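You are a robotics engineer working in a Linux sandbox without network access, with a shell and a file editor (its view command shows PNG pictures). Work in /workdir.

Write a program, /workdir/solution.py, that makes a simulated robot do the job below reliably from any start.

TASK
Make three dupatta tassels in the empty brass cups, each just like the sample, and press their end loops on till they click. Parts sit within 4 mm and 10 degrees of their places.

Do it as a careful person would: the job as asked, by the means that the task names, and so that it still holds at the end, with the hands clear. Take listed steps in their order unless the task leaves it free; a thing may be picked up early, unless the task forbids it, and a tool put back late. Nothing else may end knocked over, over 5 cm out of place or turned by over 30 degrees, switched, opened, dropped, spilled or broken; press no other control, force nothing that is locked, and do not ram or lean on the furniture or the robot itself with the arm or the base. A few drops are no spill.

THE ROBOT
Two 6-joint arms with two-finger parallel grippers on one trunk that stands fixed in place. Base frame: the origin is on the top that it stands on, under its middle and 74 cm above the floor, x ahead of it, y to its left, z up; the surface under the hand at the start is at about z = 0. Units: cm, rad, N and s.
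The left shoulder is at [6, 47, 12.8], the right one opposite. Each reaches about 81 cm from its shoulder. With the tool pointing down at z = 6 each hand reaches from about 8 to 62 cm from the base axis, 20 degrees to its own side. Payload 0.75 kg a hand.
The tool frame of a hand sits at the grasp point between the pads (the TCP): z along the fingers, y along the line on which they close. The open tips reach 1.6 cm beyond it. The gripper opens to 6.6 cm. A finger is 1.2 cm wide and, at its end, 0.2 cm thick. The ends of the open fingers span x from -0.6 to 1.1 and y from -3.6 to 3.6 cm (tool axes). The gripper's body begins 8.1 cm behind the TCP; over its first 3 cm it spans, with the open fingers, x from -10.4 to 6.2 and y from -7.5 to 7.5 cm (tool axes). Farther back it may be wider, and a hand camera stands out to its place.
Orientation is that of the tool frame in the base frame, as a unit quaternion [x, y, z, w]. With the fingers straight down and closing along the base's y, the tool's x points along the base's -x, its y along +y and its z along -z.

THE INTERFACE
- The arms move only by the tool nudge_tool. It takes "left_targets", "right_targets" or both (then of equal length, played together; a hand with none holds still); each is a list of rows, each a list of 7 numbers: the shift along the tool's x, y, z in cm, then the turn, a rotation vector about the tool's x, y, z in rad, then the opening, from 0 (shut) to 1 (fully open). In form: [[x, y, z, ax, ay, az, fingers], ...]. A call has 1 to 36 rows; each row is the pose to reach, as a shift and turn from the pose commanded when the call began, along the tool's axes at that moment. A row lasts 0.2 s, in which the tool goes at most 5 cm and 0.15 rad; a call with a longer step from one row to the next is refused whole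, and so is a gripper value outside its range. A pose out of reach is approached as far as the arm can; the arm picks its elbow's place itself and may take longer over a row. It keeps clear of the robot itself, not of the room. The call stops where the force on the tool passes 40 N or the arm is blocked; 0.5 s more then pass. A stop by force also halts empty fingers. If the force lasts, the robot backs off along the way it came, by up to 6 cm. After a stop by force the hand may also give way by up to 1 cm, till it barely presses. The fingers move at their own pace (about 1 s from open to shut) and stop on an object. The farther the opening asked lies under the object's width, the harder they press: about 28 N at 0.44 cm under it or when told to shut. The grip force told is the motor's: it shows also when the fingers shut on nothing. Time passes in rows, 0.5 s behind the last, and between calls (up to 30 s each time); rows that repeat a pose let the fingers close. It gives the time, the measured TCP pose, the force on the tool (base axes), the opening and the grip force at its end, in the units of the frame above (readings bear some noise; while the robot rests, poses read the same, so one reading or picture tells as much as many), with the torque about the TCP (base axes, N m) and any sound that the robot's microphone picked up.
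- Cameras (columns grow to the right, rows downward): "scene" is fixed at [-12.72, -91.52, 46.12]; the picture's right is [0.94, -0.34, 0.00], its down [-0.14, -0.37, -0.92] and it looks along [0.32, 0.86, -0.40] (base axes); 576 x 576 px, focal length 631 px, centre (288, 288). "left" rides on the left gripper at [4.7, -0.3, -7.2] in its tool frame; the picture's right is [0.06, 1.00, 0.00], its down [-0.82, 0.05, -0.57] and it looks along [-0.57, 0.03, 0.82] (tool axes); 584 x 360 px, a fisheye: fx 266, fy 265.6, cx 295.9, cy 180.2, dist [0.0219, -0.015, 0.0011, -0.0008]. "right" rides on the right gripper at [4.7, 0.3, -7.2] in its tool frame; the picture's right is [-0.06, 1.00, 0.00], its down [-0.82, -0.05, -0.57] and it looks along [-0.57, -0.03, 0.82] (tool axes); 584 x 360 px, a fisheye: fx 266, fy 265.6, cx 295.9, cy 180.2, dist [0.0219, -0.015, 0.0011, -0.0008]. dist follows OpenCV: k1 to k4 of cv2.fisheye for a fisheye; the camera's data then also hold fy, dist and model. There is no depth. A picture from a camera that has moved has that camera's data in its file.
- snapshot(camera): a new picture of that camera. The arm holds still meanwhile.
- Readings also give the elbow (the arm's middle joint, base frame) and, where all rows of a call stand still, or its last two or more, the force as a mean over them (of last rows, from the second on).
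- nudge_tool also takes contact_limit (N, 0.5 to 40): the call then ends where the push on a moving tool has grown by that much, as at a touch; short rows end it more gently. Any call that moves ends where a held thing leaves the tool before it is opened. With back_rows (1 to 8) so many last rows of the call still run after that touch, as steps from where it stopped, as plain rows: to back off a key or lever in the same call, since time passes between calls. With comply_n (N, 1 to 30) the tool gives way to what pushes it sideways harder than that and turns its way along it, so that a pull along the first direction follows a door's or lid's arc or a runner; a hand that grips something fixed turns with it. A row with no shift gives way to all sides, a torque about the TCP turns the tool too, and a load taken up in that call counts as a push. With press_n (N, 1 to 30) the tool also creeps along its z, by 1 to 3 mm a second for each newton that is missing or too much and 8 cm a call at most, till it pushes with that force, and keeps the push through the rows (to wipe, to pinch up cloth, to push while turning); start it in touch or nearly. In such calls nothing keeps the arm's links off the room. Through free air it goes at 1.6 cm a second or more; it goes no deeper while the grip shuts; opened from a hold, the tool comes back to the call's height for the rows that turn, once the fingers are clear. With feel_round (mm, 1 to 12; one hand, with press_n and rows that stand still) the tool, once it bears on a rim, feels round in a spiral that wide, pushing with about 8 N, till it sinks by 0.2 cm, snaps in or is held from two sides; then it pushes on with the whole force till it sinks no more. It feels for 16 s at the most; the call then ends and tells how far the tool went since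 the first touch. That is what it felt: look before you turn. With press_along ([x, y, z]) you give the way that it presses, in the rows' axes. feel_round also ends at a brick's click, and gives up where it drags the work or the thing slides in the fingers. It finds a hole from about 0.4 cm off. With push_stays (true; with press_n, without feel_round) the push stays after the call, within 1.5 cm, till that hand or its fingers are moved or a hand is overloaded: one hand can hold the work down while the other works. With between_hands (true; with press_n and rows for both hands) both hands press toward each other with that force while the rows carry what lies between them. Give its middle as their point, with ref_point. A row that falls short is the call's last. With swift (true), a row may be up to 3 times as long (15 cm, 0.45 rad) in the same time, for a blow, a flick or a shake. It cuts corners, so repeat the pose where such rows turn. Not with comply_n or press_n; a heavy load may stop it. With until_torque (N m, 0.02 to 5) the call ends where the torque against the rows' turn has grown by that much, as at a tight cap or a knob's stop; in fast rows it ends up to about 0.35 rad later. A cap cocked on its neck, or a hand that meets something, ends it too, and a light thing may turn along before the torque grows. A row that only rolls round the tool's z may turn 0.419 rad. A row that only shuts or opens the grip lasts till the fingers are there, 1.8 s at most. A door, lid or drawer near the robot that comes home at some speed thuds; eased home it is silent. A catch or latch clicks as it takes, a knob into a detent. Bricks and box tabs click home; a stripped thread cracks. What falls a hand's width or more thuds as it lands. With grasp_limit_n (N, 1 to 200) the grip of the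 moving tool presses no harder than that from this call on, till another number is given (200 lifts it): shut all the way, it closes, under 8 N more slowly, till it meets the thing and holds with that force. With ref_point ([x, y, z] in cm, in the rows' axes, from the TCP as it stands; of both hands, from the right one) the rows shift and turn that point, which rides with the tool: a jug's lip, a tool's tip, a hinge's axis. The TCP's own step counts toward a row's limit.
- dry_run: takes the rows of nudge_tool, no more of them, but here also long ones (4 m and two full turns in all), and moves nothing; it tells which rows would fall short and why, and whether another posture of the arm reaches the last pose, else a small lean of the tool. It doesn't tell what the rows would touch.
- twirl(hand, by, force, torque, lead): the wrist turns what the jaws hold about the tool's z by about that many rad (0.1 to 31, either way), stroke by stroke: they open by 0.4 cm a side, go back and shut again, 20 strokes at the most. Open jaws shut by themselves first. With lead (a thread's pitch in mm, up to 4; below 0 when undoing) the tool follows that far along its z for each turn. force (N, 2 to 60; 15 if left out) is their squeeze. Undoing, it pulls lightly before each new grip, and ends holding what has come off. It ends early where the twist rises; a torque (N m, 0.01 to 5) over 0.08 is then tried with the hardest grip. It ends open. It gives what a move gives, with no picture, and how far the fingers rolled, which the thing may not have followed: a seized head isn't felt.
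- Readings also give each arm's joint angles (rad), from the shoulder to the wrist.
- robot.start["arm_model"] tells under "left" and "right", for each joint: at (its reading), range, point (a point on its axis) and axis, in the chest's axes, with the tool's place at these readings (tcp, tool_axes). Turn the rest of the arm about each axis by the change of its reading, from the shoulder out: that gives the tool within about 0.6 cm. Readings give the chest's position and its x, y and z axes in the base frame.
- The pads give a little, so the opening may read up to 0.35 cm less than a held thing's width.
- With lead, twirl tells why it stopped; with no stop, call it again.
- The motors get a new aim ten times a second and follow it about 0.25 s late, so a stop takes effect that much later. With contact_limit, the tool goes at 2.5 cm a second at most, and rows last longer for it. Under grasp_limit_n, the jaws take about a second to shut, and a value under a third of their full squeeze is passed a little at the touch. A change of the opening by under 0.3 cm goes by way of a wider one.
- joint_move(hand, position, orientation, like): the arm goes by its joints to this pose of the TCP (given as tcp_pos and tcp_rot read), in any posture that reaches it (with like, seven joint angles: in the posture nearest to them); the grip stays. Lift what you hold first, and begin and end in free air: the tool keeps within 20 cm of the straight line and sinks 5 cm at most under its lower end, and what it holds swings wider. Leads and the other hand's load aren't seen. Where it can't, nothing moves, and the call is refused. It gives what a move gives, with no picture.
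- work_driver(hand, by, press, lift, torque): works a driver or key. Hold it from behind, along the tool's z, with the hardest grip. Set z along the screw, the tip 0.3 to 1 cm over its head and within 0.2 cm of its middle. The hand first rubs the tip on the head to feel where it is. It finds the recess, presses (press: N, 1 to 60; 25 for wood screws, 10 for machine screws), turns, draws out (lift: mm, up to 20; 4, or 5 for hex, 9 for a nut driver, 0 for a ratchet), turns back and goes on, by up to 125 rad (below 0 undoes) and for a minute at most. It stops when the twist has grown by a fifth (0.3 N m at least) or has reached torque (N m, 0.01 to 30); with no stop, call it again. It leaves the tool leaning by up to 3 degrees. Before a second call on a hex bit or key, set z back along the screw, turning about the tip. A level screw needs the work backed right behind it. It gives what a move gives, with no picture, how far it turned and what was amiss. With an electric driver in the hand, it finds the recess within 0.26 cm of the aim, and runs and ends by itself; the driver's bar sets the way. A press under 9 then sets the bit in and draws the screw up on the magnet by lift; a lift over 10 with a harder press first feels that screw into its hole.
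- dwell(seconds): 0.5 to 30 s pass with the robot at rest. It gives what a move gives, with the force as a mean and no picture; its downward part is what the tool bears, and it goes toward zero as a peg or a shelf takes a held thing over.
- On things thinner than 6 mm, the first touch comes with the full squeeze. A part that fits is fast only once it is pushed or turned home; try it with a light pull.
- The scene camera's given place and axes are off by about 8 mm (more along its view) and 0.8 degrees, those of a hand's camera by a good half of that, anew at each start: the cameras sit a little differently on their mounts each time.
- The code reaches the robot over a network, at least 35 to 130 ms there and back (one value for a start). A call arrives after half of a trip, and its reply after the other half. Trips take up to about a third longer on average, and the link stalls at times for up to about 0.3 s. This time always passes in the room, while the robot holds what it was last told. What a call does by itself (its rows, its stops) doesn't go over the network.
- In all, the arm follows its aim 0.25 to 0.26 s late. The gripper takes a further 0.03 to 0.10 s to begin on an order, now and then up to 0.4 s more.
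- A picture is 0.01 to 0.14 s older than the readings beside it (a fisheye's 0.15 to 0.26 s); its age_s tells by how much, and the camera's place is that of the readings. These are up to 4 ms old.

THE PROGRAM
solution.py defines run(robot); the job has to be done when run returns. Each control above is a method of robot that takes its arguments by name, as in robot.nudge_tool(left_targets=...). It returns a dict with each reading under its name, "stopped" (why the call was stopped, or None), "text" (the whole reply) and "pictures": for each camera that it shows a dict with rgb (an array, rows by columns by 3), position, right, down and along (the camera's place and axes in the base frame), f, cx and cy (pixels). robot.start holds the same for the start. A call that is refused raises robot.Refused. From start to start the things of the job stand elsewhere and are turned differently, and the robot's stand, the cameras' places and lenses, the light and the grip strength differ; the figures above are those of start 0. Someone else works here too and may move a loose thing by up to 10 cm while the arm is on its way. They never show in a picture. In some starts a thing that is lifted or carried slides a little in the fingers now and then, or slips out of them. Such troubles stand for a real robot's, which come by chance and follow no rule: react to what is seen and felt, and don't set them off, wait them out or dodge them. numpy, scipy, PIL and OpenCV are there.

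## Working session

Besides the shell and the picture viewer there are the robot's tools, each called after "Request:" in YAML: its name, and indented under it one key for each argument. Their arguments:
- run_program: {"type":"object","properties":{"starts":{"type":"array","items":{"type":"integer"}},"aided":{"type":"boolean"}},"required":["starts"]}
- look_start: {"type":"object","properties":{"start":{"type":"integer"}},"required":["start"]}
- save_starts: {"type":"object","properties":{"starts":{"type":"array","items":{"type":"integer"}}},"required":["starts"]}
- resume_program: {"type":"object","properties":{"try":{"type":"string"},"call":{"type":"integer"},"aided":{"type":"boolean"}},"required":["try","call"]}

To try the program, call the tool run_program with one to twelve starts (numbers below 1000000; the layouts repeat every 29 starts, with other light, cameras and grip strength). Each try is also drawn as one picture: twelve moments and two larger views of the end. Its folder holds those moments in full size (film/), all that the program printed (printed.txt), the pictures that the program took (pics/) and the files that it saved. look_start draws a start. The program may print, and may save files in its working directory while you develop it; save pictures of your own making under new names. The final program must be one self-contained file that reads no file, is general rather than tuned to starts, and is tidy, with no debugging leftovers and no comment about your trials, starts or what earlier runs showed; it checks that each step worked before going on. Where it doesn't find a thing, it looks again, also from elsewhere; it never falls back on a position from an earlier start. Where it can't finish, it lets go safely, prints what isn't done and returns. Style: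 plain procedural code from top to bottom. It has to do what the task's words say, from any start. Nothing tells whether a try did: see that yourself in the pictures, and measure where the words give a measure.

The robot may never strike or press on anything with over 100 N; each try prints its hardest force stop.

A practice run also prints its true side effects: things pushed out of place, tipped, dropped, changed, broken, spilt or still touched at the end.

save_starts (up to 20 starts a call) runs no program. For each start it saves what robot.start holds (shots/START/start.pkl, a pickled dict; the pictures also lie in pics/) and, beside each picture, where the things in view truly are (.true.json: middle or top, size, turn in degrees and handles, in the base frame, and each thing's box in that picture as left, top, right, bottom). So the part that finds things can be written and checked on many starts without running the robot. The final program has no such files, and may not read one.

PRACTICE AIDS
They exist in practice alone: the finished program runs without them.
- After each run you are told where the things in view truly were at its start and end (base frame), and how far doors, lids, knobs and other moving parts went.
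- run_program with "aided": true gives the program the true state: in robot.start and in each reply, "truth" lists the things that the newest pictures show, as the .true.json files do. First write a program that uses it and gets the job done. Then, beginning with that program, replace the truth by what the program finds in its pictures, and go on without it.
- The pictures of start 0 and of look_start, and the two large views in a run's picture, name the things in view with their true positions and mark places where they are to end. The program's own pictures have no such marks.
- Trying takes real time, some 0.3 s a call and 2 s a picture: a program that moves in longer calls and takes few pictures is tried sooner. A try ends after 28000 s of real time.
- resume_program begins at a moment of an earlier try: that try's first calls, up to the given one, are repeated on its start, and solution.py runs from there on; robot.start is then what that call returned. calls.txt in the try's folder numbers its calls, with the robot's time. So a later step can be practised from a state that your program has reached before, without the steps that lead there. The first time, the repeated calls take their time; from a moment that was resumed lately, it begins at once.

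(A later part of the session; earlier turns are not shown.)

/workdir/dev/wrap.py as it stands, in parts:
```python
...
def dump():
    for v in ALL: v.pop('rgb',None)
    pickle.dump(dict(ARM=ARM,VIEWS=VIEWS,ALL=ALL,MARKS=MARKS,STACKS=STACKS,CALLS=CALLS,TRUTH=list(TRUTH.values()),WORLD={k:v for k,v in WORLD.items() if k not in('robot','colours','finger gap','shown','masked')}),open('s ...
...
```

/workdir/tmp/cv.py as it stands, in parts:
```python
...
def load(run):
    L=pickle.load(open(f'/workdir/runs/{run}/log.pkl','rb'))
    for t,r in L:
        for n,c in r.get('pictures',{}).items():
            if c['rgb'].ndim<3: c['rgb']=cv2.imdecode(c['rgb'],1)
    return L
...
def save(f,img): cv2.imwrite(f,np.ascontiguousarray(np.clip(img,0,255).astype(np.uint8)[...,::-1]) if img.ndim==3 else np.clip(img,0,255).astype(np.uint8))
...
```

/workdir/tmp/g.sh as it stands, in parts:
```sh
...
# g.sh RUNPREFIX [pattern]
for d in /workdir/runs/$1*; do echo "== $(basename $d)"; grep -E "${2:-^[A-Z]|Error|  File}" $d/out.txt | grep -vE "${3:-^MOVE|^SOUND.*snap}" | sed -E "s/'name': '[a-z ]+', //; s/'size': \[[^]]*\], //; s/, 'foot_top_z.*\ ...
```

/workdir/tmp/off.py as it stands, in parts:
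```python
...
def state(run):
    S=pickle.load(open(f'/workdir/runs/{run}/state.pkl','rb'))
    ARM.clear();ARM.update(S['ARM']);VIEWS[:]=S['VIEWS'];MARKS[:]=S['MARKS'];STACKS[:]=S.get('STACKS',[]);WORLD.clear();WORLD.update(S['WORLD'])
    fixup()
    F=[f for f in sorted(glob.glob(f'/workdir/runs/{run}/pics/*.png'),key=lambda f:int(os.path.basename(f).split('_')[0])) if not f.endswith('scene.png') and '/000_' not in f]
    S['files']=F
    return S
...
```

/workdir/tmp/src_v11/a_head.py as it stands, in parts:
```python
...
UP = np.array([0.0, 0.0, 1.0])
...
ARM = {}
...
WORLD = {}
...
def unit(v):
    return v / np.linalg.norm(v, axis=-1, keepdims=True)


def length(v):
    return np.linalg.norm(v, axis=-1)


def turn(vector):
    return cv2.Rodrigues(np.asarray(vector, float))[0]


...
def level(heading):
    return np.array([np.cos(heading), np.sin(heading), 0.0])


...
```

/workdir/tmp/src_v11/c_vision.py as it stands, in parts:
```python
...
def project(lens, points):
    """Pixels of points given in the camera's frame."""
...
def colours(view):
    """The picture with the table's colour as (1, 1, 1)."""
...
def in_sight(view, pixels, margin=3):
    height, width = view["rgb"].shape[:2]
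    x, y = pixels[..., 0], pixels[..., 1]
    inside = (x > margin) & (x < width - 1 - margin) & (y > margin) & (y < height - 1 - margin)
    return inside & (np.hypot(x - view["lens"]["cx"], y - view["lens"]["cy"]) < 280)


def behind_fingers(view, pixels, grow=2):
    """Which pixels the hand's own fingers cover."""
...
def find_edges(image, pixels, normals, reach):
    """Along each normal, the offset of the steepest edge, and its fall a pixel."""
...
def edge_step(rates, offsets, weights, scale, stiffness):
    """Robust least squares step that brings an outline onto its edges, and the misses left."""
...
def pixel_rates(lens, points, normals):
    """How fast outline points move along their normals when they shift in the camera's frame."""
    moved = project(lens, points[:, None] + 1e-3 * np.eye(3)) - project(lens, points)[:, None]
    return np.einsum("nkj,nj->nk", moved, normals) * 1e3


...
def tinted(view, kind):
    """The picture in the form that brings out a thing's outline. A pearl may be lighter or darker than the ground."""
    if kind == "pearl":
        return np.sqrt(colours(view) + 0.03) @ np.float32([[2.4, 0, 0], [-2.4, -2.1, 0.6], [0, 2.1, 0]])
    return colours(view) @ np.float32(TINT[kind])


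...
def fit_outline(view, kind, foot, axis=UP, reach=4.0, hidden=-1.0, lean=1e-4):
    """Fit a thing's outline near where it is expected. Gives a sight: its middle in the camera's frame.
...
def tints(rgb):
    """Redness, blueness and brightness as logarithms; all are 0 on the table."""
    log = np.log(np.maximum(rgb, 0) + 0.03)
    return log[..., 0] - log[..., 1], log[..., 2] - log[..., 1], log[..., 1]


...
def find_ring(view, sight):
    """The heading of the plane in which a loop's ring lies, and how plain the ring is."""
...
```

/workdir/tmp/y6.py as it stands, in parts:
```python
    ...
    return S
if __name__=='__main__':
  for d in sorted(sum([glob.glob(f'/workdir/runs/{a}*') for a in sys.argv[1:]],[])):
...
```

```bash
cd /workdir; ls runs/025_start215/pics | head -4; ls runs/025_start215/pics | wc -l; sed -n 76,262p src/c_vision.py; sed -n 392,425p src/c_vision.py; grep -n -A45 "^MOVE loop" runs/025_start215/out.txt | grep -v "   sink\|   centre\|   sight" | cut -c1-170 | grep -B32 "ring -\?[0-9].*yaw': \(126\|-54\)" | sed -E "s/'name': '[a-z ]+', //; s/'size': \[[^]]*\], //"
```

```text
000_left.json
000_left.png
000_right.json
000_right.png
260
def colours(view):
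    """The picture with the table's colour as (1, 1, 1)."""
    if WORLD.get("shown") is not view:
        image = view["rgb"].astype(np.float32) / ARM[view["hand"]]["table colour"]
        coarse = image[::4, ::4].reshape(-1, 3) + 1
        table = coarse[(np.ptp(np.log(coarse), axis=1) < 0.07) & (coarse[:, 1] > 75), 1]
        WORLD["shown"], WORLD["colours"] = view, image / np.float32(np.median(table) if len(table) > 300 else 170)
    return WORLD["colours"]


def in_sight(view, pixels, margin=3):
    height, width = view["rgb"].shape[:2]
    x, y = pixels[..., 0], pixels[..., 1]
    inside = (x > margin) & (x < width - 1 - margin) & (y > margin) & (y < height - 1 - margin)
    return inside & (np.hypot(x - view["lens"]["cx"], y - view["lens"]["cy"]) < 280)


def behind_fingers(view, pixels, grow=2):
    """Which pixels the hand's own fingers cover."""
    if WORLD.get("masked") is not view:
        offset, mount = ARM[view["hand"]]["mount"]
        mask = np.zeros(view["rgb"].shape[:2], np.uint8)
        for side in (-1, 1):
            corners = FINGERTIP + [0, view["width"] / 2, 0]
            corners[0] += 2.2 * (corners[0] - corners[1])
            corners[3] += 2.0 * (corners[3] - corners[2])
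            edge = np.vstack([np.linspace(corners[k], corners[k + 1], 8) for k in range(3)]) * [1, side, 1]
            outline = project(view["lens"], (edge - offset) @ mount)
            far = 300 + 400 * side
            outline = np.vstack([[far, outline[0, 1]], outline, [outline[-1, 0], 500], [far, 500]])
            cv2.fillPoly(mask, [np.round(outline).astype(np.int32)], 1)
        WORLD["masked"], WORLD["finger gap"] = view, cv2.distanceTransform(1 - mask, cv2.DIST_L2, 3)
    return sample(WORLD["finger gap"], pixels) <= grow


def steepness(image, pixels, normals, reach):
    """Offsets along each normal, and how steeply the image falls there; in colour, how fast it changes."""
    steps = np.arange(-reach - 2, reach + 2.01, 0.25)
    profiles = sample(image, pixels[:, None] + steps[:, None] * normals[:, None])
    fall = -4 * ndimage.gaussian_filter1d(profiles, 3.2, axis=1, order=1)
    return steps, length(fall) if fall.ndim == 3 else fall


def find_edges(image, pixels, normals, reach):
    """Along each normal, the offset of the steepest edge, and its fall a pixel."""
    steps, fall = steepness(image, pixels, normals, reach)
    best = fall[:, 8:-8].argmax(1) + 8
    a, b, c = (fall[np.arange(len(best)), best + k] for k in (-1, 0, 1))
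    peak = (b >= a) & (b >= c)
    return steps[best] + 0.25 * np.clip(0.5 * (a - c) / np.minimum(a - 2 * b + c, -1e-9), -1, 1), b * peak


def best_shift(image, pixels, normals, reach):
    """The shift of a whole outline, in pixels, that lays it best onto edges."""
    steps, fall = steepness(image, pixels, normals, reach)
    fall = ndimage.maximum_filter1d(np.sqrt(np.maximum(fall, 0)), 5, axis=1)
    shifts = np.mgrid[-int(reach):int(reach) + 1, -int(reach):int(reach) + 1].reshape(2, -1).T
    shifts = shifts[length(shifts) <= reach]
    columns = np.round(4 * (shifts @ normals.T - steps[0])).astype(int)
    return shifts[fall[np.arange(len(pixels)), columns].sum(1).argmax()]


def edge_step(rates, offsets, weights, scale, stiffness):
    """Robust least squares step that brings an outline onto its edges, and the misses left."""
    step = np.zeros(rates.shape[1])
    for spread in (3 * scale, 2 * scale, scale, scale):
        w = weights / (1 + ((offsets - rates @ step) / spread) ** 2) ** 2
        step = np.linalg.solve(rates.T @ (rates * w[:, None]) + stiffness, rates.T @ (w * offsets))
    return step, offsets - rates @ step


def pixel_rates(lens, points, normals):
    """How fast outline points move along their normals when they shift in the camera's frame."""
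    moved = project(lens, points[:, None] + 1e-3 * np.eye(3)) - project(lens, points)[:, None]
    return np.einsum("nkj,nj->nk", moved, normals) * 1e3


def calibrate_mount(hand, views):
    """Find where the camera truly sits from the outline of the open fingertips."""
    arm = ARM[hand]
    lens, (offset, mount) = arm["lens"], arm["mount"]
    bright = -np.sort([view["rgb"][..., 0] for view in views], 0)[-3].astype(np.float32)
    points, along = [], []
    for side in (-1, 1):
        corners = (FINGERTIP + [0, np.mean([view["width"] for view in views]) / 2, 0]) * [1, side, 1]
        for k, count in enumerate((10, 8, 12)):
            points.append(corners[k] + (corners[k + 1] - corners[k]) * np.linspace(0.15, 0.85, count)[:, None])
            along.append(np.tile((corners[k + 1] - corners[k]) * side, (count, 1)))
    points, along = (np.vstack(points) - offset) @ mount, np.vstack(along) @ mount
    tangent = unit(project(lens, points + 0.01 * along) - project(lens, points))
    normals = np.c_[-tangent[:, 1], tangent[:, 0]]
    shifts = np.mgrid[-1.2:1.21:0.08, -1.6:1.61:0.08, -2.1:2.11:0.3].reshape(3, -1).T
    pixels, smooth = project(lens, points + shifts[:, None]), cv2.GaussianBlur(bright, (0, 0), 1.5)
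    shift = shifts[(sample(smooth, pixels - 3 * normals) - sample(smooth, pixels + 3 * normals)).sum(1).argmax()]
    roll, middle = 0.0, unit(points.mean(0))
    for reach in (4, 3, 2, 2):
        moved = points @ turn(middle * roll).T + shift
        offsets, falls = find_edges(bright, project(lens, moved), normals, reach)
        rates = pixel_rates(lens, moved, normals)
        rates = np.c_[rates, (rates * np.cross(middle, moved)).sum(1)]
        step, misses = edge_step(rates, offsets, 1.0 * (falls > 6), 0.6, np.diag([1, 1, 1, 100]))
        shift, roll = shift + step[:3], roll + step[3]
    if np.mean((abs(misses) < 1) & (falls > 6)) < 0.7:
        raise Trouble(f"the {hand} camera does not show its fingertips")
    mount = mount @ turn(-middle * roll)
    arm["mount"] = (offset - mount @ shift, mount)


def silhouette(lens, profile, foot, axis, count=40):
    """Points on the outline of a round, convex thing, their pixels and outward normals."""
    across = unit(np.cross(axis, foot + 1e-3))
    angle = np.arange(48)[:, None] * np.pi / 24
    ring = 1.0012 * (np.cos(angle) * across + np.sin(angle) * np.cross(axis, across))
    points = (foot + profile[:, 1, None, None] * axis + profile[:, 0, None, None] * ring).reshape(-1, 3)
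    hull = cv2.convexHull(project(lens, points).astype(np.float32), returnPoints=False).ravel()
    points = points[np.r_[hull, hull[0]]]
    along = np.r_[0, np.cumsum(length(np.diff(project(lens, points), axis=0)))]
    spots = (np.arange(count) + np.array([[0.5], [0.25], [0.75]])) * along[-1] / count
    points = np.stack([np.interp(spots, along, points[:, k]) for k in range(3)], -1)
    pixels, before, after = project(lens, points)
    normals = unit((after - before)[:, ::-1] * [1, -1])
    return points[0], pixels, normals * np.sign((normals * (pixels - pixels.mean(0))).sum())


def tinted(view, kind):
    """The picture in the form that brings out a thing's outline. A pearl may be lighter or darker than the ground."""
    if kind == "pearl":
        return np.sqrt(colours(view) + 0.03) @ np.float32([[2.4, 0, 0], [-2.4, -2.1, 0.6], [0, 2.1, 0]])
    return colours(view) @ np.float32(TINT[kind])


def middle_of(kind):
    return SHAPE[kind][-1, 1] / 2


def resting(kind, axis):
    """How high a part's middle is above the ground when it rests with that axis."""
    radius, height = SHAPE[kind].T
    return (radius * length(axis[:2]) + (middle_of(kind) - height) * axis[2]).max()


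def fit_outline(view, kind, foot, axis=UP, reach=4.0, hidden=-1.0, lean=1e-4):
    """Fit a thing's outline near where it is expected. Gives a sight: its middle in the camera's frame.

    The thing is covered up to the height `hidden`, and its axis may be off by about the angle `lean`."""
    lens, image, profile, lift = view["lens"], tinted(view, kind), SHAPE[kind], middle_of(kind)
    middle, axis = local(view, foot + lift * axis), axis @ view["axes"]
    skipped = UNSEEN.get(kind, (99, 99))
    for span in (None, 3.5, 2.5, 2.0, 1.5):
        count = 80 if length(middle) < 13 else 40
        points, pixels, normals = silhouette(lens, profile, middle - lift * axis, axis, count)
        height = (points - middle) @ axis + lift
        shown = in_sight(view, pixels) & (height > hidden) & ((height < skipped[0]) | (height > skipped[1]))
        shown &= ~behind_fingers(view, pixels, 1)
        if shown.sum() < 12:
            return None
        if span is None:
            shift = best_shift(image, pixels[shown], normals[shown], reach)
            middle = rays(lens, project(lens, middle) + shift) * length(middle)
            continue
        offsets, falls = find_edges(image, pixels, normals, span)
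        weights = shown * np.clip(falls / max(np.median(falls[shown]), 0.01), 0, 1) ** 2
        rates, ray = pixel_rates(lens, points, normals), unit(middle)
        size = profile[:, 0].max() * lens["f"] / length(middle)
        stiffness = np.diag([1e-2] * 3 + [lean ** -2] * 3)
        stiffness[:3, :3] += np.outer(ray, ray) * (40 / length(middle)) ** 2
        step, misses = edge_step(np.c_[rates, np.cross(points - middle, rates)], offsets, weights,
                                 0.5 + 0.015 * size, stiffness)
        middle, axis = middle + step[:3], turn(step[3:]) @ axis
    good = shown & (abs(misses) < 0.7 + 0.6 * (kind == "pearl") + 0.02 * size) & (falls > 0.012)
    grasp = rates[good].T @ rates[good] * 2 / len(good) / (0.25 + 0.004 * size) ** 2
    spread = np.linalg.inv(grasp + 1e-3 * np.eye(3)) + np.outer(ray, ray) * (0.4 * length(middle) / size) ** 2
    inside = sample(colours(view), pixels[shown] - 0.3 * size * normals[shown])
    return {"kind": kind, "middle": middle, "lift": lift, "axis": axis, "size": size, "pixels": pixels,
            "normals": normals, "weight": np.linalg.cholesky(np.linalg.inv(spread)).T,
            "match": good.sum() / shown.sum(), "shown": shown.mean(), "tints": np.median(tints(inside), 1)}


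def ground_at(view, sight, height):
    """Foot of a sighted thing, if it stands at that height."""
    return on_plane(view, project(view["lens"], sight["middle"]), height + sight["lift"]) - UP * sight["lift"]


def size_error(view, sight, height):
    """By how much a sighted thing looks too large to stand at that height, as a logarithm."""
    middle = ground_at(view, sight, height) + UP * sight["lift"]
    return np.log(length(middle - view["eye"]) / length(sight["middle"]))
def fit_pose(view, kind, foot, axis):
    """Like fit_outline, for a held thing that may have turned about the line between the fingers.

    Far apart poses can have the same outline, so a turn counts against a pose. A long outline counts for more than
    a short one, since a tassel's head alone is like a tassel seen end on. A pearl's hole isn't dark if the ground
    shows through it."""
    lift, hold, pivot = middle_of(kind), HOLD[kind][0], view["tool"][:, 1]
    if kind in ("tassel", "cap"):
        options = [(0, None)]
        for angle in (0, 0.3, -0.3, 0.6, -0.6, 0.9, -0.9):
            new = turn(pivot * angle) @ axis
            sight = fit_outline(view, kind, foot + hold * (axis - new), new, reach=14, lean=0.2)
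            if sight and angle == 0 and sight["match"] > (0.62 if kind == "tassel" else 0.8):
                return sight
            if sight:
                extent = np.ptp(sight["pixels"], axis=0).max() if kind == "tassel" else 1
                turned = length(view["axes"] @ sight["axis"] - axis)
                options.append(((sight["match"] - 0.3 * turned) * np.sqrt(extent), sight))
        return max(options, key=lambda option: option[0])[1]
    sight = fit_outline(view, kind, foot, axis, reach=16)
    if sight and kind == "loop":
        middle = view["eye"] + view["axes"] @ sight["middle"]
        axes = [turn(pivot * angle) @ axis for angle in np.linspace(-0.7, 0.7, 21)]
        sights = [(fit_outline(view, kind, middle - lift * new, new), length(new - axis)) for new in axes]
        options = [(fit["match"] + find_ring(view, fit)[1] - 0.3 * turned, fit) for fit, turned in sights if fit]
        return max(options, key=lambda option: option[0], default=(0, None))[1]
    seen_through = sight and kind == "pearl" and abs(unit(sight["middle"]) @ sight["axis"]) > 0.975
    for spread in (0.6, 0.15) if sight and not seen_through else ():
        new, score = find_hole(view, sight, directions(sight["axis"], spread, 0.03))
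        foot = view["eye"] + view["axes"] @ (sight["middle"] - lift * new)
        turned = score > 0.15 and fit_outline(view, kind, foot, view["axes"] @ new)
        if turned and turned["match"] > sight["match"] - 0.15:
            sight = turned
    return sight
545-  press 0 [-0.06 -0.02 -0.2 ] 1.2 snap | T-e [0.82 0.36 0.05] tilt 0
546-  ring 89.1668958435235 {'centre': [37.5, 2.9, 15.2], 'yaw': 91.0, 'tilt': 0, 'foot_top_z': [13.9, 16.5]}
547-travel right 27
548-travel left 37
550-  located [-0.02 -0.07 -0.02] | T-e [ 0.74  0.66 -0.  ] tilt 0
551:MOVE loop [43.06  1.04  0.  ] to [36.95 16.53  1.8 ] left 18 rooms 0.8 5.4 headings [-114.78 -104.55] 658.6 call 488 pic 119
552-travel left 5
554-  located [ 0.02 -0.   -0.  ] | T-e [ 0.72  0.67 -0.  ] tilt 0
556-  located [0.01 0.07 0.  ] | T-e [ 0.71  0.6  -0.  ] tilt 0
557-  ring [78.94 75.3 ] {'centre': [43.8, 1.7, 1.3], 'yaw': 83.0, 'tilt': 0, 'foot_top_z': [0.0, 2.6]}
561-  located [-0.02 -0.05  0.  ] | T-e [ 0.72  0.65 -0.  ] tilt 0
562-  gripped 1.23 off [-0.   -0.01 -0.05] moved [-0.05 -0.03 -0.  ]
563-  grasp | T-e [0.74 0.72 0.  ] tilt 0
564-  load [0.04 0.01 0.02] turned 4 match 1.0 width 1.23 | T-e [0.74 0.69 0.01] tilt 0
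565-travel left 97
566-  load [ 0.1  -0.07 -0.1 ] turned 24 match 0.87 width 1.23 | T-e [0.7  0.74 0.04] tilt 0
567-TURNED loop 24 | T-e [0.7  0.74 0.04] tilt 0 call 501 pic 124
568-  refit 4.3 30.000000000000004
569-travel left 15
570-  load [-0.02  0.08 -0.06] turned 20 match 1.0 width 1.23 | T-e [ 0.58  0.43 -0.12] tilt 24
571-TURNED loop 20 | T-e [ 0.58  0.43 -0.12] tilt 24 call 503 pic 125
572-travel left 8
573-  load [ 0.02 -0.    0.01] turned 8 match 1.0 width 1.23 | T-e [ 0.53  0.45 -0.14] tilt 4
575-  located [ 0.1  -0.09  0.  ] | T-e [0.55 0.56 0.05] tilt 0
576-  tip [ 0.03  0.02 12.9 ] guess [ 0.1  -0.09  8.2 ] 1.0 | T-tip [0.52 0.55] tilt 0
580-  hover [-0.05  0.02 -0.08] | T-e [ 0.57  0.45 -0.07] tilt 4
584-  entered [ 0.   -0.1  -0.33] | T-e [ 0.52  0.46 -0.07] tilt 4
585-  load [ 0.02 -0.02  0.01] turned 0 match 0.96 width 1.23 | T-e [ 0.54  0.45 -0.05] tilt 4
587-  located [ 0.02 -0.1   0.  ] | T-e [0.53 0.56 0.05] tilt 0
588-  pin moved [ 0.02 -0.14  0.  ]
589-SOUND 514 snap
590-  press 0 [-0.08  0.06 -0.04] 1.23 snap | T-e [ 0.5   0.41 -0.11] tilt 3
591-  ring 89.1668958435235 {'centre': [37.5, 17.0, 15.2], 'yaw': 126.0, 'tilt': 0, 'foot_top_z': [13.9, 16.5]}
```

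```bash
cd /workdir; cat > tmp/y2.py <<'E'
import glob,pickle,sys,numpy as np,cv2,re
from PIL import Image
src=''.join(open(f).read() for f in sorted(glob.glob('src/[a-y]_*.py')))
exec(src); note=lambda *a:None
out=[]
for d in sorted(glob.glob('runs/02[0-59]_*')+glob.glob('runs/031_*')):
    try: S=pickle.load(open(d+'/state.pkl','rb'))
    except Exception as e: continue
    ARM.clear();ARM.update(S['ARM'])
    pics=sorted(p for p in glob.glob(d+'/pics/*.png') if not p.split('/')[-1].startswith('000'))
    if len(pics)!=len(S['ALL']): print(d,len(pics),len(S['ALL']));continue
    n=0
    for v,p in zip(S['ALL'],pics):
        if v['n']<27: continue
        assert v['hand'] in p
        T=[t for t in S['CALLS'][v['call']-1][2].get('truth',[]) if t['name']=='end loop']
        for t in T:
            c=np.array(t['centre'])
            if length(c-v['eye'])>17 or length(c-v['tcp'])>9 or t['tilt']>6: continue
            v['rgb']=np.array(Image.open(p).convert('RGB'))
            s=fit_outline(v,'loop',c-[0.3,0.2,1.3],UP,reach=30)
            if s and s['match']>0.7:
                s=fit_outline(v,'loop',v['eye']+v['axes']@s['middle']-UP*0.65,UP,reach=4)
                if s and s['match']>0.7:
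                    where='held' if v['width']<1.6 else 'pin' if c[2]>10 else 'table'
                    out.append(dict(run=d,pic=p,view={k:x for k,x in v.items() if k!='rgb'},sight=s,truth=t,where=where,arm={k:ARM[v['hand']][k] for k in('mount','table colour')},old=find_ring(v,s)[0]));n+=1
            v.pop('rgb');WORLD.pop('shown',0)
pickle.dump(out,open('tmp/ds_ring.pkl','wb'))
w=lambda a:(a+90)%180-90
for k in('table','held','pin'):
    e=np.array([w(np.degrees(o['old'])-o['truth']['yaw']) for o in out if o['where']==k]);print(k,len(e),e.mean().round(1),e.std().round(1),np.percentile(abs(e),[50,90,99,100]).round(1))
E
time python3 tmp/y2.py 2>&1 | tail -20
cat > tmp/y3.py <<'E'
import pickle,numpy as np,cv2,sys
from PIL import Image
D=pickle.load(open('tmp/ds_ring.pkl','rb'));rng=np.random.default_rng(1);w=lambda a:(a+90)%180-90
T=[]
for k in('table','held','held','pin'):
    L=[o for o in D if o['where']==k]
    for i in rng.choice(len(L),8,replace=False):
        o=L[i];im=np.array(Image.open(o['pic']).convert('RGB'));c=o['sight']['pixels'].mean(0);s=o['sight']['size']
        M=np.array([[s*5.5/160,0,c[0]-s*2.75],[0,s*5.5/160,c[1]-s*4.2]])
        t=cv2.warpAffine(im,M,(160,200),flags=cv2.INTER_CUBIC|cv2.WARP_INVERSE_MAP)
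        a=np.array(o['truth']['centre'])-o['view']['eye'];rel=w(o['truth']['yaw']-np.degrees(np.arctan2(a[1],a[0])))
        cv2.putText(t,f"{k} {rel:.0f} e{w(np.degrees(o['old'])-o['truth']['yaw']):.0f}",(2,12),0,0.45,(255,255,255),1);T.append(t)
Image.fromarray(np.vstack([np.hstack(T[i:i+8]) for i in range(0,32,8)])).save('tmp/rings.png')
E
python3 tmp/y3.py
```

```text
Traceback (most recent call last):
  File "/workdir/tmp/y2.py", line 15, in <module>
    assert v['hand'] in p
           ^^^^^^^^^^^^^^
AssertionError
real	1m31.971s
user	1m18.458s
sys	0m5.153s
Traceback (most recent call last):
  File "/workdir/tmp/y3.py", line 3, in <module>
    D=pickle.load(open('tmp/ds_ring.pkl','rb'));rng=np.random.default_rng(1);w=lambda a:(a+90)%180-90
                  ~~~~^^^^^^^^^^^^^^^^^^^^^^^^
FileNotFoundError: [Errno 2] No such file or directory: 'tmp/ds_ring.pkl'
```

View /workdir/tmp/rings.png

```text
The path /workdir/tmp/rings.png does not exist. Please provide a valid path.
```

```bash
cd /workdir; ls runs/025_start215/pics/*.png | sed -n '1,8p;100,104p;125,135p'; python3 - <<'E'
import pickle,glob
for d in ['runs/025_start215','runs/020_start13','runs/024_start201','runs/029_start1015']:
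    try:
        S=pickle.load(open(d+'/state.pkl','rb'));P=sorted(glob.glob(d+'/pics/*.png'));print(d,len(S['ALL']),len(P),[(v['call'],v['hand']) for v in S['ALL'][:3]+S['ALL'][-2:]],P[3:6],P[-2:])
    except Exception as e: print(d,e)
E
nproc
```

```text
runs/025_start215/pics/000_left.png
runs/025_start215/pics/000_right.png
runs/025_start215/pics/000_scene.png
runs/025_start215/pics/007_left.png
runs/025_start215/pics/009_left.png
runs/025_start215/pics/012_left.png
runs/025_start215/pics/014_left.png
runs/025_start215/pics/016_left.png
runs/025_start215/pics/433_right.png
runs/025_start215/pics/435_right.png
runs/025_start215/pics/437_right.png
runs/025_start215/pics/441_right.png
runs/025_start215/pics/444_right.png
runs/025_start215/pics/540_left.png
runs/025_start215/pics/543_left.png
runs/025_start215/pics/545_left.png
runs/025_start215/pics/547_left.png
runs/025_start215/pics/549_left.png
runs/025_start215/pics/557_left.png
runs/025_start215 127 130 [(6, 'left'), (8, 'left'), (10, 'left'), (505, 'left'), (513, 'left')] ['runs/025_start215/pics/007_left.png', 'runs/025_start215/pics/009_left.png', 'runs/025_start215/pics/012_left.png'] ['runs/025_start215/pics/549_left.png', 'runs/025_start215/pics/557_left.png']
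runs/020_start13 156 159 [(6, 'left'), (8, 'left'), (10, 'left'), (616, 'right'), (625, 'right')] ['runs/020_start13/pics/007_left.png', 'runs/020_start13/pics/009_left.png', 'runs/020_start13/pics/012_left.png'] ['runs/020_start13/pics/663_right.png', 'runs/020_start13/pics/673_right.png']
runs/024_start201 132 135 [(6, 'left'), (8, 'left'), (10, 'left'), (518, 'right'), (526, 'right')] ['runs/024_start201/pics/007_left.png', 'runs/024_start201/pics/009_left.png', 'runs/024_start201/pics/012_left.png'] ['runs/024_start201/pics/563_right.png', 'runs/024_start201/pics/571_right.png']
runs/029_start1015 21 24 [(10, 'left'), (12, 'left'), (14, 'left'), (49, 'right'), (51, 'right')] ['runs/029_start1015/pics/013_left.png', 'runs/029_start1015/pics/015_left.png', 'runs/029_start1015/pics/017_left.png'] ['runs/029_start1015/pics/059_right.png', 'runs/029_start1015/pics/062_right.png']
2
```

```bash
cd /workdir; python3 - <<'E'
s=open('tmp/y2.py').read()
s=s.replace("pics=sorted(p for p in glob.glob(d+'/pics/*.png') if not p.split('/')[-1].startswith('000'))","pics=sorted((p for p in glob.glob(d+'/pics/*.png') if not p.split('/')[-1].startswith('000_')),key=lambda p:int(p.split('/')[-1].split('_')[0]))")
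s=s.replace("if len(pics)!=len(S['ALL']):","if len(pics)!=len(S['ALL']) or not all(v['hand'] in p for v,p in zip(S['ALL'],pics)):")
open('tmp/y2.py','w').write(s)
E
time python3 tmp/y2.py 2>&1 | tail -20; python3 tmp/y3.py
```

```text
table 489 -0.4 12.5 [ 2.2  8.  61.9 88.3]
held 596 -0.8 6.6 [ 1.9  5.7 26.  89.9]
pin 18 -2.2 2.6 [2.1 5.4 5.9 6. ]
real	1m20.925s
user	1m15.441s
sys	0m5.026s
```

View /workdir/tmp/rings.png

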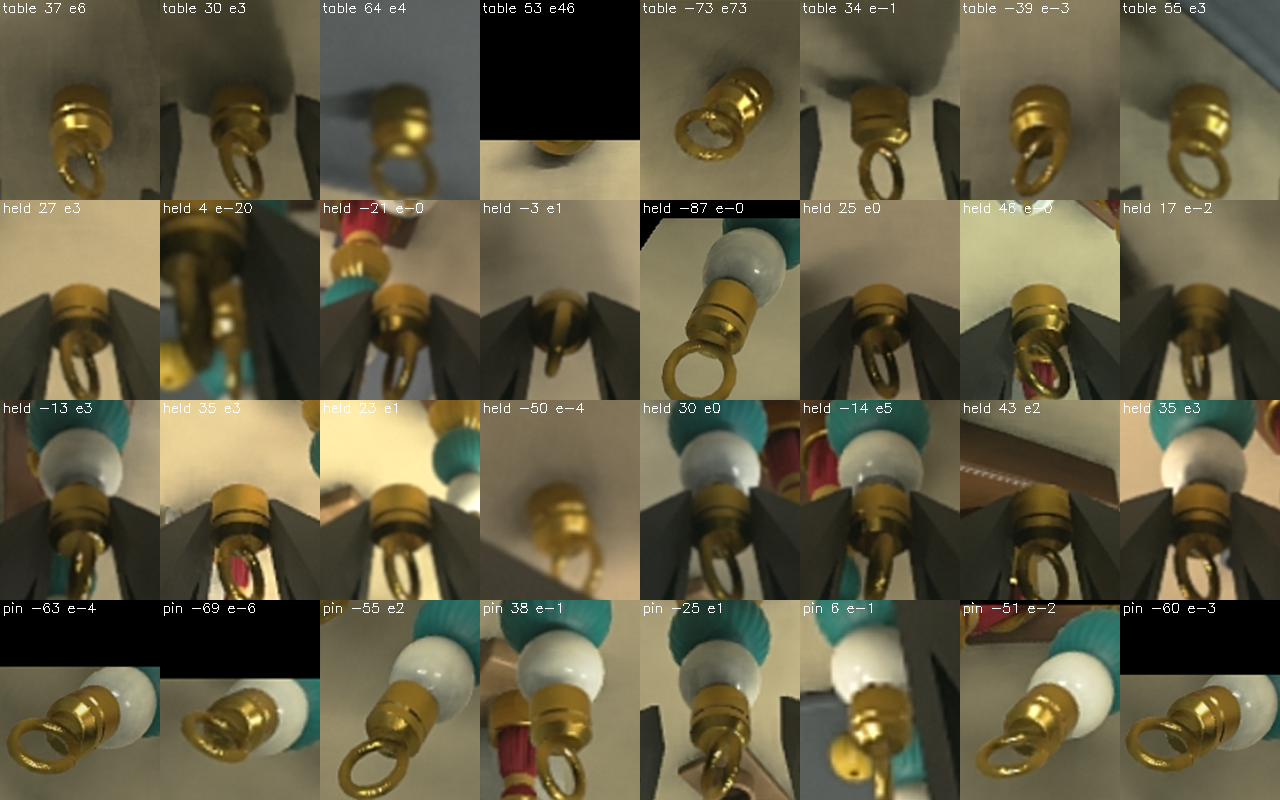

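```bash
cd /workdir; grep -n -A6 "^def tints" src/*.py; cat > tmp/y4.py <<'E'
import glob,pickle,sys,numpy as np,cv2,re,time
from PIL import Image
exec(''.join(open(f).read() for f in sorted(glob.glob('src/[a-y]_*.py')))); note=lambda *a:None
w=lambda a:(a+90)%180-90
D=[o for o in pickle.load(open('tmp/ds_ring.pkl','rb'))]
def intool(o): v=o['view'];return v['tool'].T@(v['eye']+v['axes']@o['sight']['middle']-v['tcp'])
D=[o for o in D if abs(intool(o)[1])<0.8 and o['where']!='pin' and (o['where']=='table' or length(intool(o))<1.6)]
for o in D:
    o['view']['rgb']=np.array(Image.open(o['pic']).convert('RGB'))
    d=length(intool(o));o['cls']='held' if o['where']=='held' else 'far' if d>4.2 else 'near' if d>1.6 else 'between'
    if o['cls']=='held' and o['truth']['centre'][2]>12: o['cls']='over pin'
def setup(o): ARM[o['view']['hand']]=o['arm']
def stats(name,f):
    t=time.time();E=[]
    for o in D: setup(o);E.append(w(np.degrees(f(o))-o['truth']['yaw']))
    E=np.array(E);print(name,round((time.time()-t)/len(D),3),end=' ')
    for k in('far','near','between','held','over pin'):
        e=E[[o['cls']==k for o in D]];print(f"| {k} {len(e)} m{e.mean():.1f} s{e.std():.1f} 95:{np.percentile(abs(e),95):.1f} x{abs(e).max():.0f}",end=' ')
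    print();return E
def fit_ring(view,sight,heading,H=1.85,R=0.6,W=0.13,img='tint',stiff=0.06,scale=0.6,full=False,grow=2):
    lens,axis=view['lens'],sight['axis']
    image=tinted(view,'loop') if img=='lin' else -tints(colours(view))[1].astype(np.float32) if img=='tint' else (tinted(view,'loop')-tints(colours(view))[1]).astype(np.float32)
    middle=sight['middle']+(H-sight['lift'])*axis
    across=level(heading)@view['axes'];across=unit(across-axis*(across@axis))
    angle=np.arange(48)[:,None]*np.pi/24;shift=np.zeros(3);k=lens['f']/length(middle);g=0
    barrel=sight['pixels'].astype(np.float32)
    for span in (3.0,2.0,1.5,1.5):
        spokes=np.cos(angle)*axis+np.sin(angle)*across
        line=middle+shift+R*spokes
        out=unit(np.cross(np.cross(np.cross(axis,across),spokes),line))
        points=np.vstack([line+W*out,line-W*out]);pixels=project(lens,points);mid=project(lens,line)
        normals=unit(pixels-np.vstack([mid,mid]))
        free=length(pixels[:,None]+2*normals[:,None]-mid).min(1)>length(pixels-np.vstack([mid,mid]))+1
        free&=np.array([cv2.pointPolygonTest(barrel,(float(x),float(y)),True)<-grow for x,y in pixels])&~behind_fingers(view,pixels,1)&in_sight(view,pixels)
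        if free.sum()<8: return (heading,0) if not full else None
        offsets,falls=find_edges(image,pixels,normals,span)
        weights=free*np.clip(falls/max(np.median(falls[free]),0.01),0,1)**2
        rates=pixel_rates(lens,points,normals)
        A=np.c_[rates,(rates*np.cross(axis,points-middle-shift)).sum(1),np.ones(len(rates))]
        S=np.diag([stiff**-2]*3+[1,1.0]);ray=unit(middle)
        offsets=offsets+rates@shift
        step,misses=edge_step(A,offsets,weights,scale,S)
        shift=step[:3];across=turn(axis*step[3])@across
    x,y,_=view['axes']@across
    good=free&(abs(misses)<1)&(falls>0.012)
    if full: return shift@axis,step[4]/k,good.sum()/free.sum(),good.sum(),np.sqrt(np.linalg.inv(A[good].T@A[good]+S)[3,3])
    return np.arctan2(y,x),good.sum()/free.sum()
if __name__=='__main__':
    stats('old',lambda o:o['old'])
    for img in('tint','lin','sum'): stats(img,lambda o:fit_ring(o['view'],o['sight'],o['old'],img=img)[0])
    F=[]
    for o in D: setup(o);F.append(fit_ring(o['view'],o['sight'],o['old'],full=True))
    print(np.percentile([f for f in F if f],[5,50,95],axis=0).round(3))
E
python3 tmp/y4.py
```

```text
src/c_vision.py:265:def tints(rgb):
src/c_vision.py-266-    """Redness, blueness and brightness as logarithms; all are 0 on the table."""
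src/c_vision.py-267-    log = np.log(np.maximum(rgb, 0) + 0.03)
src/c_vision.py-268-    return log[..., 0] - log[..., 1], log[..., 2] - log[..., 1], log[..., 1]
src/c_vision.py-269-
src/c_vision.py-270-
src/c_vision.py-271-def grounds(rgb):
old 0.0 | far 15 m-3.9 s8.9 95:24.6 x25 | near 183 m-1.1 s8.2 95:7.5 x84 | between 138 m-0.6 s3.3 95:6.8 x13 | held 179 m-0.2 s2.8 95:5.9 x12 | over pin 282 m0.1 s6.1 95:5.7 x90 
tint 0.028 | far 15 m-3.4 s8.5 95:24.6 x25 | near 183 m-0.6 s7.9 95:3.7 x88 | between 138 m-0.7 s2.0 95:5.1 x7 | held 179 m-0.4 s2.1 95:4.6 x13 | over pin 282 m-0.0 s5.2 95:3.8 x78 
lin 0.024 | far 15 m-3.4 s8.5 95:24.6 x25 | near 183 m-1.3 s7.8 95:2.7 x89 | between 138 m-0.5 s1.4 95:2.5 x8 | held 179 m-0.4 s1.6 95:2.9 x13 | over pin 282 m0.1 s4.9 95:2.5 x74 
sum 0.029 | far 15 m-3.4 s8.5 95:24.6 x25 | near 183 m-0.5 s7.8 95:3.5 x86 | between 138 m-0.7 s1.7 95:4.0 x8 | held 179 m-0.4 s1.9 95:4.3 x13 | over pin 282 m-0.0 s5.6 95:3.5 x84 
[[-7.80e-02 -4.10e-02  6.18e-01  2.10e+01  1.30e-02]
 [-2.40e-02 -3.00e-02  9.55e-01  4.10e+01  1.80e-02]
 [ 1.20e-02 -6.00e-03  1.00e+00  6.20e+01  5.20e-02]]
```

```bash
cd /workdir; cat > tmp/y5.py <<'E'
exec(open('tmp/y4.py').read().split("if __name__")[0])
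for kw in (dict(W=0.11),dict(W=0.11,H=1.82),dict(W=0.11,H=1.82,R=0.58),dict(W=0.11,H=1.82,R=0.62),dict(W=0.11,stiff=0.03),dict(W=0.11,stiff=0.12),dict(W=0.11,grow=1),dict(W=0.11,scale=1.0)):
    stats(str(kw),lambda o:fit_ring(o['view'],o['sight'],o['old'],img='lin',**kw)[0])
E=stats('x',lambda o:fit_ring(o['view'],o['sight'],o['old'],img='lin',W=0.11)[0])
T=[]
for i in np.argsort(-abs(E))[:24]:
    o=D[i];setup(o);f=fit_ring(o['view'],o['sight'],o['old'],img='lin',W=0.11,full=True) or (0,0,0,0,9)
    im=o['view']['rgb'];c=o['sight']['pixels'].mean(0);s=o['sight']['size']
    M=np.array([[s*5.5/160,0,c[0]-s*2.75],[0,s*5.5/160,c[1]-s*2.2]])
    t=cv2.warpAffine(im,M,(160,200),flags=cv2.INTER_CUBIC|cv2.WARP_INVERSE_MAP)
    a=np.array(o['truth']['centre'])-o['view']['eye'];rel=w(o['truth']['yaw']-np.degrees(np.arctan2(a[1],a[0])))
    cv2.putText(t,f"{o['cls']} {rel:.0f} e{E[i]:.0f} t{o['truth']['tilt']}",(2,12),0,0.42,(255,255,255),1)
    cv2.putText(t,f"m{f[2]:.2f} n{f[3]} s{np.degrees(f[4]):.1f}",(2,26),0,0.42,(255,255,255),1);T.append(t)
Image.fromarray(np.vstack([np.hstack(T[i:i+8]) for i in range(0,24,8)])).save('tmp/rings.png')
E
python3 tmp/y5.py
```

```text
{'W': 0.11} 0.02 | far 15 m-3.1 s8.6 95:24.6 x25 | near 183 m-1.1 s7.9 95:2.9 x88 | between 138 m-0.5 s1.2 95:2.5 x8 | held 179 m-0.3 s1.1 95:2.6 x5 | over pin 282 m-0.5 s5.8 95:2.5 x90 
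{'W': 0.11, 'H': 1.82} 0.018 | far 15 m-3.2 s8.6 95:24.6 x25 | near 183 m-1.1 s7.4 95:3.0 x80 | between 138 m-0.5 s1.2 95:2.7 x8 | held 179 m-0.2 s1.1 95:2.4 x5 | over pin 282 m0.1 s5.5 95:2.4 x85 
{'W': 0.11, 'H': 1.82, 'R': 0.58} 0.02 | far 15 m-2.7 s9.4 95:24.6 x25 | near 183 m-0.9 s7.6 95:4.2 x79 | between 138 m-0.1 s1.9 95:3.7 x9 | held 179 m0.3 s2.0 95:3.6 x9 | over pin 282 m0.7 s5.8 95:3.8 x87 
{'W': 0.11, 'H': 1.82, 'R': 0.62} 0.023 | far 15 m-3.7 s8.3 95:24.6 x25 | near 183 m-1.4 s7.8 95:2.6 x88 | between 138 m-0.8 s1.4 95:2.9 x8 | held 179 m-0.7 s1.3 95:3.3 x5 | over pin 282 m-1.0 s5.7 95:2.3 x89 
{'W': 0.11, 'stiff': 0.03} 0.023 | far 15 m-3.1 s8.6 95:24.6 x25 | near 183 m-1.1 s7.4 95:2.9 x80 | between 138 m-0.5 s1.3 95:2.7 x8 | held 179 m-0.5 s1.7 95:2.9 x16 | over pin 282 m-0.6 s5.8 95:3.5 x89 
{'W': 0.11, 'stiff': 0.12} 0.025 | far 15 m-3.1 s8.6 95:24.6 x25 | near 183 m-1.2 s7.9 95:2.7 x88 | between 138 m-0.5 s1.3 95:2.1 x10 | held 179 m-0.2 s1.0 95:2.1 x5 | over pin 282 m-0.5 s5.7 95:2.3 x89 
{'W': 0.11, 'grow': 1} 0.022 | far 15 m-3.0 s8.7 95:24.6 x25 | near 183 m-1.1 s7.9 95:2.9 x88 | between 138 m-0.4 s1.2 95:2.6 x8 | held 179 m-0.3 s1.1 95:2.4 x5 | over pin 282 m0.1 s5.8 95:2.6 x90 
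{'W': 0.11, 'scale': 1.0} 0.02 | far 15 m-3.1 s8.6 95:24.6 x25 | near 183 m-1.2 s8.1 95:2.9 x88 | between 138 m-0.5 s1.5 95:3.0 x9 | held 179 m-0.3 s1.4 95:2.3 x13 | over pin 282 m0.1 s5.5 95:2.5 x85 
x 0.022 | far 15 m-3.1 s8.6 95:24.6 x25 | near 183 m-1.1 s7.9 95:2.9 x88 | between 138 m-0.5 s1.2 95:2.5 x8 | held 179 m-0.3 s1.1 95:2.6 x5 | over pin 282 m-0.5 s5.8 95:2.5 x90 
```

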